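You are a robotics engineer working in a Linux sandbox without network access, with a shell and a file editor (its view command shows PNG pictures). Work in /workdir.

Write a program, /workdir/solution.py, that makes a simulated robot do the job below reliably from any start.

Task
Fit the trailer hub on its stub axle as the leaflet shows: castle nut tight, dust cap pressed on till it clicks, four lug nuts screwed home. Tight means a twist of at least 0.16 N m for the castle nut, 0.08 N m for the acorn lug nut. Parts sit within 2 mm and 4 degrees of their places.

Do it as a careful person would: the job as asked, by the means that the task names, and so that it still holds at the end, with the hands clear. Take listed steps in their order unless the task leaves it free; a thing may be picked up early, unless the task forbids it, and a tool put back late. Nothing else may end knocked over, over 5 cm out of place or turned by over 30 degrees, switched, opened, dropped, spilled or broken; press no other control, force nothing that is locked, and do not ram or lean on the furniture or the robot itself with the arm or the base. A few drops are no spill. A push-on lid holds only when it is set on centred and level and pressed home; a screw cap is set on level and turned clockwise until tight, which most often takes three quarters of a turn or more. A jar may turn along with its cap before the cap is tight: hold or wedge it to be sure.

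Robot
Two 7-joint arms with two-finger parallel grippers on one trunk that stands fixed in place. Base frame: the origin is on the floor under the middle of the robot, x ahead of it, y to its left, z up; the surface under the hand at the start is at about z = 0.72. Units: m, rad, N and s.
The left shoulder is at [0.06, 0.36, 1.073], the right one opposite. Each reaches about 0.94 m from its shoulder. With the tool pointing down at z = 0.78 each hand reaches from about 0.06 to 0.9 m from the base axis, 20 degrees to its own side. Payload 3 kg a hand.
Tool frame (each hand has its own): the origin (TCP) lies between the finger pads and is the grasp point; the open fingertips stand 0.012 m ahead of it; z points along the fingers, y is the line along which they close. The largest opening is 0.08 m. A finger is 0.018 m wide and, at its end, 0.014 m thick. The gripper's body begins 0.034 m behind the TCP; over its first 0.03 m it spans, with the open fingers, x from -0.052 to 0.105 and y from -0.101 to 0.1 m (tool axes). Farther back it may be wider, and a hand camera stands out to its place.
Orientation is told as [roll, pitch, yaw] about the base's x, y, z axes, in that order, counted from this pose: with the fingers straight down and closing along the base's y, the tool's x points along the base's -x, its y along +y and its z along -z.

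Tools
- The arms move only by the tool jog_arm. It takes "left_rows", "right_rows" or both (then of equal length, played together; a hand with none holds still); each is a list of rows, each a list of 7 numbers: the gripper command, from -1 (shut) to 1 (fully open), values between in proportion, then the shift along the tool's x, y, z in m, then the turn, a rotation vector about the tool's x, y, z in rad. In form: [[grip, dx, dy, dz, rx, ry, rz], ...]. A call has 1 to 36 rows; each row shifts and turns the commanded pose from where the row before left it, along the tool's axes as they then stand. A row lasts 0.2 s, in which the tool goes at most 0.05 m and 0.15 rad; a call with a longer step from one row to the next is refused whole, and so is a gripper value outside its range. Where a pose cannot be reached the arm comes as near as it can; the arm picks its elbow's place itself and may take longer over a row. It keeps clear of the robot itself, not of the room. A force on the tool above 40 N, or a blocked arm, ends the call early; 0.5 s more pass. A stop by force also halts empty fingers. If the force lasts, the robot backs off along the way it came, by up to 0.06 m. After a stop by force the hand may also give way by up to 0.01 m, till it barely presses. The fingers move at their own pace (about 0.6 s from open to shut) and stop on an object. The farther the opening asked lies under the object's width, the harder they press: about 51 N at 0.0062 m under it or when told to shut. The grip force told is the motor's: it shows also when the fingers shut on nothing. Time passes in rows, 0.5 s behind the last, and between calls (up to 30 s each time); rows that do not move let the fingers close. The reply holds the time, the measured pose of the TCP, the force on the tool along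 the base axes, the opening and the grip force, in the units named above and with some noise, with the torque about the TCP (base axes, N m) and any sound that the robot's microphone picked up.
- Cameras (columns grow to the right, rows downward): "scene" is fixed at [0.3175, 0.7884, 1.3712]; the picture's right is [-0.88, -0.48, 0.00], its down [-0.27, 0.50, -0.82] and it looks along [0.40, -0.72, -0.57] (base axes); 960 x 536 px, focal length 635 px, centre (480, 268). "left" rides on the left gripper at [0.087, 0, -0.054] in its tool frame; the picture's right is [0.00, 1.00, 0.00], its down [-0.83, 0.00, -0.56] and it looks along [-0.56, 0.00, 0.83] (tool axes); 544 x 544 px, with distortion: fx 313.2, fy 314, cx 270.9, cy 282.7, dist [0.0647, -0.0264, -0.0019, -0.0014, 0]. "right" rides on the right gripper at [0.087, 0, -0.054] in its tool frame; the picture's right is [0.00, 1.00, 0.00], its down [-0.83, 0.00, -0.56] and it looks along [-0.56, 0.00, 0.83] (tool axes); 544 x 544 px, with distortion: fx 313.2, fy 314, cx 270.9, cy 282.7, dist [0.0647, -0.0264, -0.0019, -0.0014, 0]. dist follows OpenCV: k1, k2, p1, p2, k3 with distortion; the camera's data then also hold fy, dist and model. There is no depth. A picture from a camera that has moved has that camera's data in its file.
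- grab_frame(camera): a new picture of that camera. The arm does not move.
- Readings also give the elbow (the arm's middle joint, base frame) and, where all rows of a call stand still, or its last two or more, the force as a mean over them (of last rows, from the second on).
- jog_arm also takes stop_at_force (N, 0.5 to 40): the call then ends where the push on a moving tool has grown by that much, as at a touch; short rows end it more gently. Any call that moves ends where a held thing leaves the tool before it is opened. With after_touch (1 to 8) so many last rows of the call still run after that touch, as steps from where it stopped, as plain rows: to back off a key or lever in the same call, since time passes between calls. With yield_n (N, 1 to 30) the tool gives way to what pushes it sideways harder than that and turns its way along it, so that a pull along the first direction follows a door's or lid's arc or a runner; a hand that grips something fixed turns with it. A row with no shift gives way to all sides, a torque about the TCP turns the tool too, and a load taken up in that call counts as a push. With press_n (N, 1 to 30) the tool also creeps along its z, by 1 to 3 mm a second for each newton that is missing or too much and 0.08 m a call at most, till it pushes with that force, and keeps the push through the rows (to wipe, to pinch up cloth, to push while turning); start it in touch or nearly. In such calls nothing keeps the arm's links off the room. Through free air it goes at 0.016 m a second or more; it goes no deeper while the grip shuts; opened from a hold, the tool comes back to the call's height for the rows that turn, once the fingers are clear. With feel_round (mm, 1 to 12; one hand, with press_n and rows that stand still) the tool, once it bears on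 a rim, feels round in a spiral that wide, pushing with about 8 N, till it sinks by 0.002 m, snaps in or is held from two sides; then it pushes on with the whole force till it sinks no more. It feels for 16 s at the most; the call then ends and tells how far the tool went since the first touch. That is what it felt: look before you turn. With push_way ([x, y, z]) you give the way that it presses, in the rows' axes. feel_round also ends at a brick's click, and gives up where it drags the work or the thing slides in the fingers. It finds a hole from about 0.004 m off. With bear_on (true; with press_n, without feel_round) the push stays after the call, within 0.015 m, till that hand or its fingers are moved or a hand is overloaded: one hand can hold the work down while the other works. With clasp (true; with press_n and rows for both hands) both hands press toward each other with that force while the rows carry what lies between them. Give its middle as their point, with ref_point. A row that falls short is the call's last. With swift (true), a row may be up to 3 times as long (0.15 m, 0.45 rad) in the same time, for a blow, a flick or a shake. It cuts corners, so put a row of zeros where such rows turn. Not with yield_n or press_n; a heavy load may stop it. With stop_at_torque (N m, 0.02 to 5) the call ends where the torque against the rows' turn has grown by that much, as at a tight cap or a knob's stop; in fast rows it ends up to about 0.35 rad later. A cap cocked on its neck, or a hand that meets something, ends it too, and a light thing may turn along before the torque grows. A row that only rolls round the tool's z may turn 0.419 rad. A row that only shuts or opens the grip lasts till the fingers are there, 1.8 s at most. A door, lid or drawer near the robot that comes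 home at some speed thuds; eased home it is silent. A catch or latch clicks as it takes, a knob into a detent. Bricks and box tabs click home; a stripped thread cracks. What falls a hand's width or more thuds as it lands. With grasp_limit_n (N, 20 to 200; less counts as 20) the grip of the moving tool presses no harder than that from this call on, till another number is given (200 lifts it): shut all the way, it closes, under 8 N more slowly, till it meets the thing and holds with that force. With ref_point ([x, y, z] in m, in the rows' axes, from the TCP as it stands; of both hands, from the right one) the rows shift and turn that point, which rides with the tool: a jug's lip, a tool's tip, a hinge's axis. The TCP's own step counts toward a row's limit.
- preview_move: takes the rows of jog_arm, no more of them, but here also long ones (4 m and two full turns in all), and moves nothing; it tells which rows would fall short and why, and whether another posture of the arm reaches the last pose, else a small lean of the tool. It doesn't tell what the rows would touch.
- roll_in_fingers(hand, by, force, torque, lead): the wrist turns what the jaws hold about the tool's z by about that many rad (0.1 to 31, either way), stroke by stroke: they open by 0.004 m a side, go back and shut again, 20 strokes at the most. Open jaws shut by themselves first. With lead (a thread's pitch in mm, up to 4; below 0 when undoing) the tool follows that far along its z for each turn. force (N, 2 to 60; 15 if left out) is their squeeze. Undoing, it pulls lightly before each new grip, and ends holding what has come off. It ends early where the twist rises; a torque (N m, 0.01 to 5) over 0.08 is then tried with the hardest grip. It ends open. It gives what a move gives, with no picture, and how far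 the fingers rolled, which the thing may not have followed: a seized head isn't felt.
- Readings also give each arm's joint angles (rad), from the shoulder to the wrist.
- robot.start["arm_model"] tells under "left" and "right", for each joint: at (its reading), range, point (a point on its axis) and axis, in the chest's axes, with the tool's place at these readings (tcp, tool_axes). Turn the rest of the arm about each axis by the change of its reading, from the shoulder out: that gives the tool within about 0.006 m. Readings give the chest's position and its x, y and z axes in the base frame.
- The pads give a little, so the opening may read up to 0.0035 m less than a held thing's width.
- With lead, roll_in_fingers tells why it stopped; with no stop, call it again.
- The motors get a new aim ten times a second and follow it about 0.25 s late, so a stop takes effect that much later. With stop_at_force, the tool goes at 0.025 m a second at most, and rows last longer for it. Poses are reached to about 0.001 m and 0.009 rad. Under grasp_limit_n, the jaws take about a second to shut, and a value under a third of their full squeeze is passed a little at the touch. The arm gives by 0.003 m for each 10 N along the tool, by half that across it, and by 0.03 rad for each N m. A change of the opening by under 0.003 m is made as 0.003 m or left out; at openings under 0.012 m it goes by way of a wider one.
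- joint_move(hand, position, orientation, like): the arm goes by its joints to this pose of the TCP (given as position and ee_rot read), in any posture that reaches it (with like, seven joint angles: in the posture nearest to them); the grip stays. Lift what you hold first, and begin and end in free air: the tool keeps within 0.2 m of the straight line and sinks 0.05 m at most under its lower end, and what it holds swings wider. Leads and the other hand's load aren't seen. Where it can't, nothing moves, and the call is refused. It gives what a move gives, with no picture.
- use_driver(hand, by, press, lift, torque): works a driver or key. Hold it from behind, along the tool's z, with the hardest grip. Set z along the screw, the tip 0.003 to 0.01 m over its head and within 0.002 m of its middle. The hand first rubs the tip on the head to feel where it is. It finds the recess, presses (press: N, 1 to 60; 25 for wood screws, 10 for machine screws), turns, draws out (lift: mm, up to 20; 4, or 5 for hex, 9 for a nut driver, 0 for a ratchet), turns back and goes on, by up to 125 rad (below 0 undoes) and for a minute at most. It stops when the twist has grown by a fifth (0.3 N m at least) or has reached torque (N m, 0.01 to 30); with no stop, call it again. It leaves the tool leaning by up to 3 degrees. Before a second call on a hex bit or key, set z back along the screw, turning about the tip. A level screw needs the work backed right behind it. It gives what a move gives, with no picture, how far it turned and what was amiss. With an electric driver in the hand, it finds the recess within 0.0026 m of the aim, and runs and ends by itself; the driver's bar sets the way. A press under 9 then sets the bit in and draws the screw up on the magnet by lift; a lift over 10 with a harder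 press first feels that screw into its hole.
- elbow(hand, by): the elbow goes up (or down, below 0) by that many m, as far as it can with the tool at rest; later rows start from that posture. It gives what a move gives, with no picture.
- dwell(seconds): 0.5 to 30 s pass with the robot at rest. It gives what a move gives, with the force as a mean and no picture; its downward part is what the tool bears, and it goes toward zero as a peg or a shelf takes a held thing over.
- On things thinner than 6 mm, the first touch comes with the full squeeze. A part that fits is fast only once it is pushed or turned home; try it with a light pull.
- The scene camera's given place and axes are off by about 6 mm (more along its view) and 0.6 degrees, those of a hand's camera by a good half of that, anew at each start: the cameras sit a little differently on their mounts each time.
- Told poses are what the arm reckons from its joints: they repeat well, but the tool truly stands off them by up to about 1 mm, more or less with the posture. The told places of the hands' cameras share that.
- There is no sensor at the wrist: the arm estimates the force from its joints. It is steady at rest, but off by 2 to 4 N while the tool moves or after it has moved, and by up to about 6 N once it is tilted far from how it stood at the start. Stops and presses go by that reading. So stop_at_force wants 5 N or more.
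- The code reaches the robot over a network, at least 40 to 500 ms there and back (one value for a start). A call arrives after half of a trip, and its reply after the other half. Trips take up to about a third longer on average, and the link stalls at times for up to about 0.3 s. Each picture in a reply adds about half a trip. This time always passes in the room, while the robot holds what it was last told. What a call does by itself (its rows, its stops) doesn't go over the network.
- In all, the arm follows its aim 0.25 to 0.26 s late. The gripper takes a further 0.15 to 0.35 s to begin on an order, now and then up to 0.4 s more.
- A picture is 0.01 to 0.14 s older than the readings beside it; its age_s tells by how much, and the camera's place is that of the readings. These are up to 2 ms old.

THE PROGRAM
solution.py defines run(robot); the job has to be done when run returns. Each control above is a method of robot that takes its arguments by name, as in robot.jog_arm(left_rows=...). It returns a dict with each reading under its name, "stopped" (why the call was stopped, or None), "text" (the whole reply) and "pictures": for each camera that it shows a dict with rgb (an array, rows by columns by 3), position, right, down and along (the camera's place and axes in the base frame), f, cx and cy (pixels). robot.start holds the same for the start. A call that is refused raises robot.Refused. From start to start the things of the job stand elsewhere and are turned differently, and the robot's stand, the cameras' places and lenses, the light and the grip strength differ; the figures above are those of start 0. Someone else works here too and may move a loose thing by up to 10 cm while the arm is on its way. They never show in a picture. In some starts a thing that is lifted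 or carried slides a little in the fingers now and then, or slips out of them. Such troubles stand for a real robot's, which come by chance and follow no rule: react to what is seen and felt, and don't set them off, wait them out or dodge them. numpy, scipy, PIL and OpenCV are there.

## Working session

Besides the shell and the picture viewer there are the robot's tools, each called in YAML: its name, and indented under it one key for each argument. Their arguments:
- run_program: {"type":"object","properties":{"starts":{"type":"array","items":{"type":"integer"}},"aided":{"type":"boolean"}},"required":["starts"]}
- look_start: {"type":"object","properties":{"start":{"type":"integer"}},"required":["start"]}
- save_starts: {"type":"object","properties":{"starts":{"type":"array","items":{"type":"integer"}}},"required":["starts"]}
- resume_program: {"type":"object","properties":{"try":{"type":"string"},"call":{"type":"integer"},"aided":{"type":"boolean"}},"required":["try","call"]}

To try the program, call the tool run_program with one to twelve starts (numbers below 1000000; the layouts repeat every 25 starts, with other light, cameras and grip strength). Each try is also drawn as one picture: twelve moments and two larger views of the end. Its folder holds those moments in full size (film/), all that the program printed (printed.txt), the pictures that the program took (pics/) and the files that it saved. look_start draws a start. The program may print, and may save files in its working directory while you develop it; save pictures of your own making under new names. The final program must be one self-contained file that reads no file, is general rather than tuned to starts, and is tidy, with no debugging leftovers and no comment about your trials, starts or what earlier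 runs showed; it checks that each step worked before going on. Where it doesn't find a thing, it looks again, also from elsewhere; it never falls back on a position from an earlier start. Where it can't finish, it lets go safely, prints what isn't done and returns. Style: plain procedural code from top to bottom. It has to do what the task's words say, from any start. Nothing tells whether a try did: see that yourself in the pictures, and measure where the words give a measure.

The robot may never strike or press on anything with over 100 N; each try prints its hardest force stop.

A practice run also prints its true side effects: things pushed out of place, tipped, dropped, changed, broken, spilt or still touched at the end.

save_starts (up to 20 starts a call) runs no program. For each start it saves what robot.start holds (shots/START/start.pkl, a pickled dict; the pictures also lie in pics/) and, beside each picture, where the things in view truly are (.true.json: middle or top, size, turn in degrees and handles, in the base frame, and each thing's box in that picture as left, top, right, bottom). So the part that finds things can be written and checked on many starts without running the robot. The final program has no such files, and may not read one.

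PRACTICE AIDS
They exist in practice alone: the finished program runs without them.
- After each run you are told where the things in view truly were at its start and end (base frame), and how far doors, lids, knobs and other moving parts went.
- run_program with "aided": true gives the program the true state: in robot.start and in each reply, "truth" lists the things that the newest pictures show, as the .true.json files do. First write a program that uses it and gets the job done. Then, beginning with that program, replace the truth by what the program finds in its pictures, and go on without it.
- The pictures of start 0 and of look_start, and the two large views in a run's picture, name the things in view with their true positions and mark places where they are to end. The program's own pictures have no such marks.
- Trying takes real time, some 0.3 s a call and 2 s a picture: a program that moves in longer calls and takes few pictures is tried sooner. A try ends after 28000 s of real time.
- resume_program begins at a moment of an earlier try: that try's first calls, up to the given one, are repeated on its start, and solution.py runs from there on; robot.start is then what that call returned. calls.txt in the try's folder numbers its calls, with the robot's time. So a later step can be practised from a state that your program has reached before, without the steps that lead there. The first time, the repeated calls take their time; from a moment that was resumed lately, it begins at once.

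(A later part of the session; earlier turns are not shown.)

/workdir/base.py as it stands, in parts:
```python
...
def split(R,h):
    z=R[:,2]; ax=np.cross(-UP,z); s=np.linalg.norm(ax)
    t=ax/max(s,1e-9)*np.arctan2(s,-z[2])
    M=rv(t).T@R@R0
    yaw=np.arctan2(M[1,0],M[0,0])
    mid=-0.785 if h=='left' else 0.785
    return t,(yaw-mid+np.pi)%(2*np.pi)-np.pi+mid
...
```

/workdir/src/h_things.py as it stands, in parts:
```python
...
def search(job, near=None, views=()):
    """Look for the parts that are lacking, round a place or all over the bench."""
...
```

```bash
cd /workdir && ls && cat src/*.py > full.py && wc -l full.py && ls runs | tail -8; grep -n -i "force" runs/052_start414/log.txt | head -20
```

```text
__pycache__
base.py
cl.py
corr30.pkl
dev.py
ds.py
ed.py
exp
full.py
full_old.py
geo.py
last.py
lay.py
lg.sh
mk.sh
mont.py
near.py
odd.py
p52.py
p53.py
pics
recal.pkl
reg.txt
reg_out.txt
runs
seq.py
sheet.py
shots
sight.pkl
solution.py
src
src_bak_025
src_bak_045
src_bak_051
src_bak_1650
start0
t1.py
t10.py
t11.py
t12.py
t13.py
t14.py
t15.py
t16.py
t17.py
t18.py
t19.py
t2.py
t20.py
t21.py
t22.py
t23.py
t24.py
t25.py
t26.py
t27.py
t28.py
t29.py
t3.py
t30.py
t31.py
t32.py
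t33.py
t34.py
t35.py
t36.py
t37.py
t38.py
t39.py
t4.py
t40.py
t41.py
t42.py
t43.py
t44.py
t45.py
t46.py
t5.py
t50.py
t51.py
t52.py
t53.py
t54.py
t54b.py
t55.out
t55.pkl
t55.py
t56.py
t57.py
t58.py
t59.py
t6.py
t60.py
t61.py
t62.pkl
t62.py
t63.py
t64.py
t65.py
t66.py
t7.py
t8.py
t9.py
t_a.txt
tune.py
v
vw.py
1874 full.py
051_start414
051_start415
051_start416
051_start417
052_start413
052_start414
052_start415
052_start417
135:106 156.7 jog_arm l n=5 {'stop_at_force': 7} p[0.6604, 0.1858, 0.7465] r[0.002, 0.004, -0.986] F[1.9, -4.1, 3.9] T[0.42, 0.21, -0.04] w0.066 g0.1 q[0.047, 0.775, 0.23, 1.862, -0.323, 0.543, -0.494]  
153:115 168.1 jog_arm l n=3 {'stop_at_force': 6} p[0.7649, 0.0204, 0.855] r[0.002, 0.0, 0.0] F[0.5, -3.2, 1.5] T[0.35, 0.05, 0.06] w0.0462 g20.9 q[0.387, 1.045, 0.108, 0.995, -0.106, 1.107, 0.49]  
157:118 170.9 jog_arm l n=1 {'stop_at_force': 6} p[0.7661, 0.02, 0.8541] r[0.002, 0.0, 0.0] F[-0.5, -1.9, 1.3] T[0.2, -0.05, 0.06] w0.0465 g0.0 q[0.389, 1.054, 0.108, 0.979, -0.106, 1.112, 0.489]  
158:119 171.7 jog_arm l n=1 {'stop_at_force': 6} p[0.7645, 0.0206, 0.8528] r[0.002, 0.0, 0.0] F[1.3, -3.2, 1.7] T[0.35, 0.12, -0.02] w0.0465 g0.0 q[0.387, 1.047, 0.108, 0.997, -0.106, 1.103, 0.49]  
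159:120 172.5 jog_arm l n=1 {'stop_at_force': 6} p[0.7648, 0.0204, 0.8514] r[0.002, 0.0, 0.0] F[1.9, -3.0, 3.0] T[0.37, 0.19, -0.04] w0.0465 g0.0 q[0.389, 1.051, 0.108, 0.995, -0.106, 1.101, 0.49]  
160:121 174.1 jog_arm l n=5 {'stop_at_force': 6} p[0.7651, 0.0204, 0.8416] r[-0.007, -0.004, 0.0] F[-0.4, -2.7, 2.7] T[0.19, 0.03, -0.04] w0.0465 g0.2 q[0.386, 1.061, 0.11, 1.002, -0.103, 1.079, 0.487]  
161:122 175.3 jog_arm l n=2 {'stop_at_force': 6} p[0.7651, 0.0202, 0.8259] r[-0.007, -0.004, 0.0] F[0.9, -4.8, 2.2] T[0.35, 0.14, -0.02] w0.0465 g0.0 q[0.387, 1.089, 0.108, 0.991, -0.105, 1.059, 0.487]  
202:144 201.1 jog_arm l n=5 {'stop_at_force': 7} p[0.6595, 0.2647, 0.7466] r[0.004, 0.002, -0.971] F[1.9, -4.4, 2.5] T[0.41, 0.2, -0.03] w0.0606 g0.0 q[-0.122, 0.744, 0.265, 1.936, -0.38, 0.51, -0.56]  
218:151 210.0 jog_arm l n=1 {'stop_at_force': 6} p[0.7649, 0.0196, 0.8729] r[0.002, 0.004, 0.005] F[0.0, -1.9, 3.6] T[0.17, 0.0, 0.11] w0.0441 g43.1 q[0.37, 1.026, 0.143, 0.984, -0.136, 1.141, 0.508]  
219:152 210.9 jog_arm l n=1 {'stop_at_force': 6} p[0.7645, 0.02, 0.8632] r[0.002, 0.003, -0.003] F[-0.2, -1.5, 3.4] T[0.13, 0.01, -0.07] w0.0441 g42.9 q[0.37, 1.038, 0.143, 0.99, -0.138, 1.126, 0.499]  
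220:153 211.9 jog_arm l n=1 {'stop_at_force': 6} p[0.7646, 0.02, 0.8528] r[-0.007, 0.0, -0.003] F[1.2, -3.2, 3.1] T[0.29, 0.05, -0.07] w0.0441 g43.1 q[0.367, 1.045, 0.145, 1.005, -0.134, 1.096, 0.497]  
221:154 213.5 jog_arm l n=5 {'stop_at_force': 6} p[0.7645, 0.0203, 0.8434] r[0.006, -0.005, -0.003] F[-0.8, -3.0, 3.4] T[0.26, 0.04, 0.05] w0.0441 g43.1 q[0.374, 1.059, 0.136, 1.0, -0.143, 1.087, 0.504]  
222:155 214.8 jog_arm l n=2 {'stop_at_force': 6} p[0.7647, 0.0202, 0.826] r[0.006, -0.005, -0.003] F[-0.7, -3.1, 2.0] T[0.27, 0.01, 0.03] w0.0441 g43.0 q[0.375, 1.091, 0.134, 0.993, -0.143, 1.065, 0.504]  
263:177 243.1 jog_arm l n=4 {'stop_at_force': 7} p[0.8215, 0.2772, 0.7976] r[0.004, 0.002, -0.789] F[0.3, -4.5, 4.4] T[0.38, 0.06, 0.0] w0.0759 g0.1 q[-0.086, 1.084, 0.309, 1.117, -0.333, 0.986, -0.538]  
279:184 252.0 jog_arm l n=1 {'stop_at_force': 6} p[0.7651, 0.0204, 0.9314] r[0.0, 0.0, 0.003] F[-0.4, -2.2, -2.7] T[0.2, -0.02, 0.06] w0.0579 g43.5 q[0.332, 0.962, 0.216, 0.958, -0.187, 1.237, 0.524]  
280:185 253.0 jog_arm l n=1 {'stop_at_force': 6} p[0.7655, 0.0206, 0.9215] r[0.0, 0.0, 0.003] F[1.4, -2.8, -3.7] T[0.21, 0.14, 0.01] w0.0579 g43.0 q[0.332, 0.972, 0.215, 0.965, -0.188, 1.22, 0.524]  
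281:186 254.0 jog_arm l n=1 {'stop_at_force': 6} p[0.7662, 0.0207, 0.9117] r[0.0, 0.002, -0.004] F[1.0, -3.4, -2.2] T[0.37, 0.15, -0.09] w0.0579 g43.2 q[0.332, 0.986, 0.213, 0.967, -0.19, 1.206, 0.515]  
282:187 255.5 jog_arm l n=5 {'stop_at_force': 6} p[0.7656, 0.0203, 0.903] r[0.0, 0.0, 0.003] F[0.3, -1.0, -1.8] T[0.07, -0.01, -0.09] w0.0579 g43.2 q[0.333, 0.993, 0.211, 0.976, -0.19, 1.19, 0.524]  
283:188 259.1 jog_arm l n=8 {'stop_at_force': 6} p[0.7655, 0.0201, 0.8285] r[0.002, 0.0, 0.003] F[-0.5, -1.7, -0.5] T[0.22, 0.04, -0.02] w0.0579 g42.9 q[0.321, 1.105, 0.23, 0.974, -0.234, 1.087, 0.541]  
324:210 285.6 jog_arm l n=4 {'stop_at_force': 7} p[0.6603, -0.1444, 0.7574] r[0.002, -0.211, -1.588] F[2.2, -2.2, 5.8] T[0.32, 0.18, -0.05] w0.0609 g0.1 q[0.309, 1.244, 0.583, 1.103, -0.51, 0.812, -0.75]  
```

```bash
cd /workdir && grep -n -i "stopped\|STOP" runs/052_start414/log.txt | grep -v "stop_at" | cut -c1-300 | head; grep -n "F\[" runs/052_start414/log.txt | python3 -c "
import sys,re
for l in sys.stdin:
    m=re.search(r'F\[([^\]]*)\]',l)
    f=[float(x) for x in m.group(1).split(',')]
    if sum(x*x for x in f)**.5>22: print(l[:330].rstrip())
"; ls runs/052_start414; cat near.py | head -40
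```

```text
137:108 160.1 jog_arm l n=7  p[0.6606, 0.185, 0.7531] r[0.0, 0.0, -1.688] F[0.2, -3.6, 1.0] T[0.33, 0.09, 0.04] w0.042 g1.5 q[-0.084, 0.791, 0.367, 1.857, -0.48, 0.583, -1.098] stopped in row 7 (left hand): the held thing left the tool; the commanded pose is now the measured one 
138:# 108 160s         stop l (-105.0,164.7,21.1) goal (-105.2,164.9,21.0) F [ 0.2 -3.6  1. ] w42.0 stopped in row 7 (left hand): the held thing left the tool;  
388:# 245 331s         stop r (-104.6,-245.2,12.7) goal (-104.8,-245.3,12.0) F [ 1.1 -0.2  3.1] w54.0 stopped in row 5 (right hand): the force on the tool changed 
490:304 420.2 jog_arm r n=7  p[0.6438, -0.3437, 0.7783] r[0.0, 0.174, 0.752] F[0.3, 1.6, 1.5] T[-0.18, -0.02, -0.19] w0.0 g33.0 q[-0.124, 0.644, 0.173, 1.95, -0.34, 0.717, -0.456] stopped in row 6 (right hand): the held thing left the tool; the commanded pose is now the measured one 
491:# 304 420s         stop r (-120.8,-364.2,46.3) goal (-115.0,-364.2,54.5) F [0.3 1.6 1.5] w0.0 stopped in row 6 (right hand): the held thing left the tool; 
589:# 363 506s       stop l (-0.1,-0.2,133.6) goal (0.4,0.6,132.2) F [-2.5 -1.2  6.1] w29.4 stopped in row 5 (left hand): the force on the tool changed  
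626:# 394 598s       stop l (0.6,1.4,129.6) goal (0.0,0.0,128.5) F [ 2.5 -1.7  3.7] w29.4 stopped in row 2 (left hand): the torque grew by the amount  
631:# 398 603s       stop l (-1.4,-2.4,129.6) goal (0.0,0.0,129.2) F [ 0.7 -5.1  2.9] w29.4 stopped in row 2 (left hand): the torque grew by the amount  
679:426 647.7 jog_arm r n=19  p[0.629, 0.0701, 0.781] r[-0.011, -0.44, -0.342] F[-0.2, 1.9, 2.7] T[-0.37, 0.22, -0.38] w0.0519 g0.2 q[1.134, 0.934, -0.501, 1.66, -0.033, 0.452, 1.225] stopped in row 19 (right hand): the force on the tool passed its limit at 40 N (the readings are from after the stop
680:# 426 647s         stop r (-135.6,49.6,49.0) goal (-134.7,49.9,45.3) F [-0.2  1.9  2.7] w51.9 stopped in row 19 (right hand): the force on the tool passed 
762:475 722.2 jog_arm l n=13 {'stop_at_force': 25} p[0.7657, 0.0205, 0.879] r[-0.002, -0.004, 0.003] F[-6.2, 0.6, 24.1] T[0.41, 0.01, 0.0] w0.0 g18.6 q[0.405, 1.012, 0.079, 0.99, -0.073, 1.138, 0.48]  ['heard: snap']
calls.txt
ck_131.pkl
ck_164.pkl
ck_197.pkl
ck_230.pkl
ck_287.pkl
ck_407.pkl
ck_483.pkl
ck_93.pkl
ev.txt
film
film.png
log.txt
pics
printed.txt
solution.py
views
import sys,glob,re
for f in sorted(glob.glob(f'runs/{sys.argv[1]}*/ev.txt')):
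    if len(sys.argv)>2 and f.split('start')[1].split('/')[0] in sys.argv[2:]: continue
    out=[]; L=[re.sub(' +',' ',l.strip()) for l in open(f)]; last=''
    for i,l in enumerate(L):
        c=l.split()[0] if l else ''; b=' '.join(l.split()[2:])
        if b.startswith('> pick_up') or b.startswith('> inspect'): last=' '.join(b.split()[2:4]).split('(')[0]
        t=None
        if re.match(r'< (pick_up|set_down|put_on_axle|tighten_castle_nut|press_cap_home|set_nut_on_stud|screw_home|fetch|bring_home) += False',b): t=b.split()[1]+'✗'+(f'[{last}]' if 'pick_up' in b or 'set_' in b or 'put_' in b else '')
        elif re.match(r'< (is_seated|lower_onto|bring_over|reach_stud|run_down_nut|tighten_nut).* = False',b): t=b.split()[1]+'✗'+(b.split()[2] if 'is_seated' in b else '')
        elif b.startswith('< inspect = None'): t=f'gone[{last}]'
        elif b.startswith('> search') and int(c)>60: t='SEARCH' if 'None' in b else 'near'
        elif b.startswith(('> push_down','> centre_seal','> turn_over','> look_on_spindle')): t=b.split()[1]
        elif b.startswith('stop') and ('thud' in b or 'crack' in b): t='THUD'
        elif b.startswith('stop') and 'left the tool' in b and last.split()[-1]!='seal': t='LEFT'+f'[{last}]'
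        elif b.startswith('stop') and ('blocked' in b or 'reach' in b or 'above' in b): t='BLOCK'
        elif b.startswith('see_held') and 'False' in b.split('was')[0]: t='unseen'
        elif b.startswith('> set_down'): t='sd'
        if t: out.append(f'{c}:{t}' if t!='sd' else t)
    print(f.split('/')[1],' '.join(out),'| turn_hub',sum('> turn_hub' in l for l in L),'screw',sum('> screw_home' in l for l in L))
```

```bash
cd /workdir && wc -l src/*.py
```

```text
   68 src/a_head.py
  136 src/b_motion.py
  168 src/c_plan.py
  162 src/d_camera.py
   83 src/e_shapes.py
  112 src/f_fit.py
  145 src/g_find.py
  133 src/h_things.py
  404 src/i_grasp.py
  243 src/j_mount.py
  155 src/k_lugs.py
   65 src/l_run.py
 1874 total
```

```bash
cd /workdir && sed -n 655,720p runs/052_start414/log.txt | cut -c1-420
```

```text
412 grab_frame right 
413 preview_move  every row is in reach
414 625.5 jog_arm r n=21  p[0.8567, -0.1794, 0.8234] r[0.004, 0.525, 2.447] F[1.0, 2.2, 1.7] T[-0.24, 0.14, -0.33] w0.0798 g0.1 q[0.208, 1.086, 0.122, 1.093, -0.782, 0.796, -1.684]  
415 grab_frame right 
416 preview_move  every row is in reach
417 629.4 jog_arm r n=15  p[0.8702, -0.2257, 0.8275] r[-0.002, -0.257, 1.044] F[-0.8, 0.1, 2.6] T[-0.12, -0.05, -0.07] w0.0798 g0.0 q[-0.035, 1.194, 0.323, 0.883, -0.11, 0.937, -0.92]  
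418 grab_frame right 
# 418 629s         close dust cap fit[(119.5,-222.1,18.8) tilt1 dir-173 sh0.43 sc946] 3 views  TRUE d(-0.5,0.1,-0.8) y-167 t0
# 418 629s         own 0.43 943
# 418 629s       < inspect  = dust cap(119.3,-222.1,18.8) tilt0 dir-173 TRUE d(-0.3,0.1,-0.8) y-167 t0 
# 418 629s     < carry_out  = False 
# 418 629s     > carry_out  plan[dust cap (119.3,-222.1,18.8) R m=False c=1.43]
# 418 629s       > pick_up  R dust cap(119.3,-222.1,18.8) tilt0 dir-173 TRUE d(-0.3,0.1,-0.8) y-167 t0 [grasp[(119.3,-222.1,22.8) pitch-25 o74 c0.23] x6]
419 preview_move  every row is in reach
420 633.1 jog_arm r n=11  p[0.8836, -0.2012, 0.794] r[0.0, -0.435, 0.002] F[1.4, 1.1, 0.8] T[-0.3, 0.23, -0.19] w0.0738 g0.0 q[0.262, 1.162, -0.101, 1.091, -0.017, 0.466, 0.255]  
421 grab_frame right 
422 635.4 jog_arm r n=4 {'stop_at_force': 7} p[0.8842, -0.2026, 0.7547] r[0.0, -0.437, 0.004] F[0.4, 0.9, 0.8] T[-0.18, -0.05, -0.26] w0.0738 g0.2 q[0.255, 1.265, -0.099, 1.007, -0.017, 0.447, 0.257]  
423 637.4 jog_arm r n=1 {'grasp_limit_n': 20} p[0.8842, -0.2025, 0.7546] r[0.0, -0.437, 0.002] F[0.4, 0.8, 1.0] T[-0.17, -0.02, -0.25] w0.0561 g16.9 q[0.255, 1.265, -0.098, 1.007, -0.017, 0.447, 0.257]  
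# 423 637s         up 119/29 119/35 119/41 119/47 119/52 119/57 119/63
424 639.4 jog_arm r n=7  p[0.8839, -0.2024, 0.7936] r[0.0, -0.437, 0.004] F[-1.1, -0.1, -0.3] T[-0.28, -0.09, -0.03] w0.0561 g16.9 q[0.258, 1.164, -0.099, 1.091, -0.019, 0.463, 0.251]  
# 424 639s       < pick_up  = True 
# 424 639s       > set_down  R
425 preview_move  every row is in reach
# 425 639s         way 63 63 63 80 96 96 107 107 107 96 86 71 55 55 55 55 55 55 45
426 647.7 jog_arm r n=19  p[0.629, 0.0701, 0.781] r[-0.011, -0.44, -0.342] F[-0.2, 1.9, 2.7] T[-0.37, 0.22, -0.38] w0.0519 g0.2 q[1.134, 0.934, -0.501, 1.66, -0.033, 0.452, 1.225] stopped in row 19 (right hand): the force on the tool passed its limit at 40 N (the readings are from after the stop); the commanded pose is now the measured one 
# 426 647s         stop r (-135.6,49.6,49.0) goal (-134.7,49.9,45.3) F [-0.2  1.9  2.7] w51.9 stopped in row 19 (right hand): the force on the tool passed 
# 426 647s       < set_down  = False cpu4
# 426 647s       > recover  R
# 426 647s         > set_down  R
427 preview_move  every row is in reach
# 427 647s           way 56 56 45
428 653.0 jog_arm r n=3  p[0.6312, 0.0911, 0.7822] r[-0.005, -0.436, -0.352] F[-1.0, -1.0, 14.5] T[-0.4, 0.51, -0.25] w0.0369 g1.5 q[1.133, 0.967, -0.49, 1.58, -0.024, 0.503, 1.243]  
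# 428 653s         < set_down  = False cpu4
429 655.0 jog_arm r n=1  p[0.6311, 0.0907, 0.7822] r[-0.012, -0.434, -0.349] F[2.1, -0.6, 0.4] T[-0.02, 0.24, -0.17] w0.0654 g0.1 q[1.133, 0.967, -0.49, 1.578, -0.026, 0.51, 1.241]  
430 656.1 jog_arm r n=3  p[0.6304, 0.0903, 0.8171] r[0.004, -0.436, -0.356] F[0.1, 1.2, 1.3] T[-0.33, -0.09, -0.18] w0.0654 g0.0 q[1.148, 0.89, -0.506, 1.621, -0.035, 0.529, 1.23]  
# 430 656s         > search  (-133.4,70.6,50.2) []
431 661.3 jog_arm r n=23  p[0.6793, -0.5898, 0.981] r[0.002, 0.003, 0.002] F[0.2, 2.2, 0.9] T[-0.36, 0.07, -0.09] w0.0654 g0.0 q[0.166, 0.503, -0.611, 1.707, 0.328, 1.037, -0.557]  
432 663.1 joint_move r n=0 {'position': [0.68, -0.59, 0.98], 'orientation': [0, 0, 0], 'like': [0, 0.45, 0, 1.8, 0, 1.0, 0]} p[0.6804, -0.5904, 0.9802] r[0.0, 0.002, 0.0] F[0.2, 2.1, 0.5] T[-0.22, 0.03, -0.16] w0.0654 g0.1 q[-0.328, 0.429, -0.03, 1.714, 0.014, 0.998, -0.363]  
433 preview_move  every row is in reach
434 667.0 jog_arm l n=16  p[0.5804, 0.1093, 0.895] r[-0.003, -0.003, -0.003] F[-0.8, -1.4, 2.1] T[0.07, -0.15, -0.02] w0.0801 g0.0 q[0.209, 0.342, 0.241, 2.119, -0.122, 0.691, 0.529]  
435 grab_frame left 
436 preview_move  every row is in reach
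437 670.5 jog_arm l n=13  p[0.6514, 0.167, 0.8939] r[0.0, 0.002, -1.752] F[-1.0, -4.5, 3.9] T[0.4, -0.11, 0.0] w0.0801 g0.0 q[-0.124, 0.494, 0.468, 1.93, -0.311, 0.787, -1.234]  
438 grab_frame left 
439 preview_move  every row is in reach
440 673.2 jog_arm l n=10  p[0.7002, 0.1085, 0.8933] r[0.003, -0.001, 3.138] F[-0.5, -1.4, 4.7] T[0.13, -0.05, -0.03] w0.0801 g0.0 q[-0.192, 0.763, 0.695, 1.613, -0.559, 0.976, -2.457]  
441 grab_frame left 
442 preview_move  every row is in reach
443 675.4 jog_arm l n=7  p[0.6145, 0.0998, 0.9023] r[0.007, 0.524, -2.791] F[0.6, -2.7, 3.0] T[0.33, 0.17, 0.09] w0.0801 g0.0 q[0.059, 0.38, 0.415, 2.131, -1.15, 0.552, -1.393]  
444 grab_frame left 
# 444 675s           found dust cap(-127.6,47.6,17.5) tilt0 dir-179 TRUE d(-0.4,0.4,0.5) y175 t0
# 444 675s           lacking [] 4 views
# 444 675s         < search  = None cpu7
# 444 675s       < recover  = None cpu11
# 444 675s     < carry_out  = False cpu15
# 444 675s     > carry_out  plan[dust cap (-127.6,47.6,17.5) L m=True c=0.21]
# 444 675s       > inspect  L dust cap(-127.6,47.6,17.5) tilt0 dir-179 TRUE d(-0.4,0.4,0.5) y175 t0
445 preview_move  every row is in reach
446 684.2 jog_arm l n=5  p[0.6427, 0.0694, 0.8333] r[0.0, 0.0, -2.794] F[-0.4, -3.4, 2.0] T[0.34, -0.04, -0.12] w0.0801 g0.0 q[-0.079, 0.742, 0.597, 1.785, -0.562, 0.792, -1.99]  
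447 grab_frame left 
448 preview_move  every row is in reach
449 687.7 jog_arm l n=13  p[0.6344, 0.073, 0.8324] r[0.002, -0.003, -1.046] F[0.0, -3.2, 4.9] T[0.34, -0.09, 0.03] w0.0801 g0.1 q[0.197, 0.63, 0.283, 1.85, -0.258, 0.695, -0.419]  
450 grab_frame left 
451 preview_move  every row is in reach
452 691.1 jog_arm l n=13  p[0.6326, 0.0647, 0.8323] r[0.003, 0.004, 0.703] F[-1.1, -2.9, 1.0] T[0.35, -0.2, 0.03] w0.0801 g0.1 q[0.518, 0.614, -0.045, 1.838, 0.045, 0.695, 1.148]  
453 grab_frame left 
```

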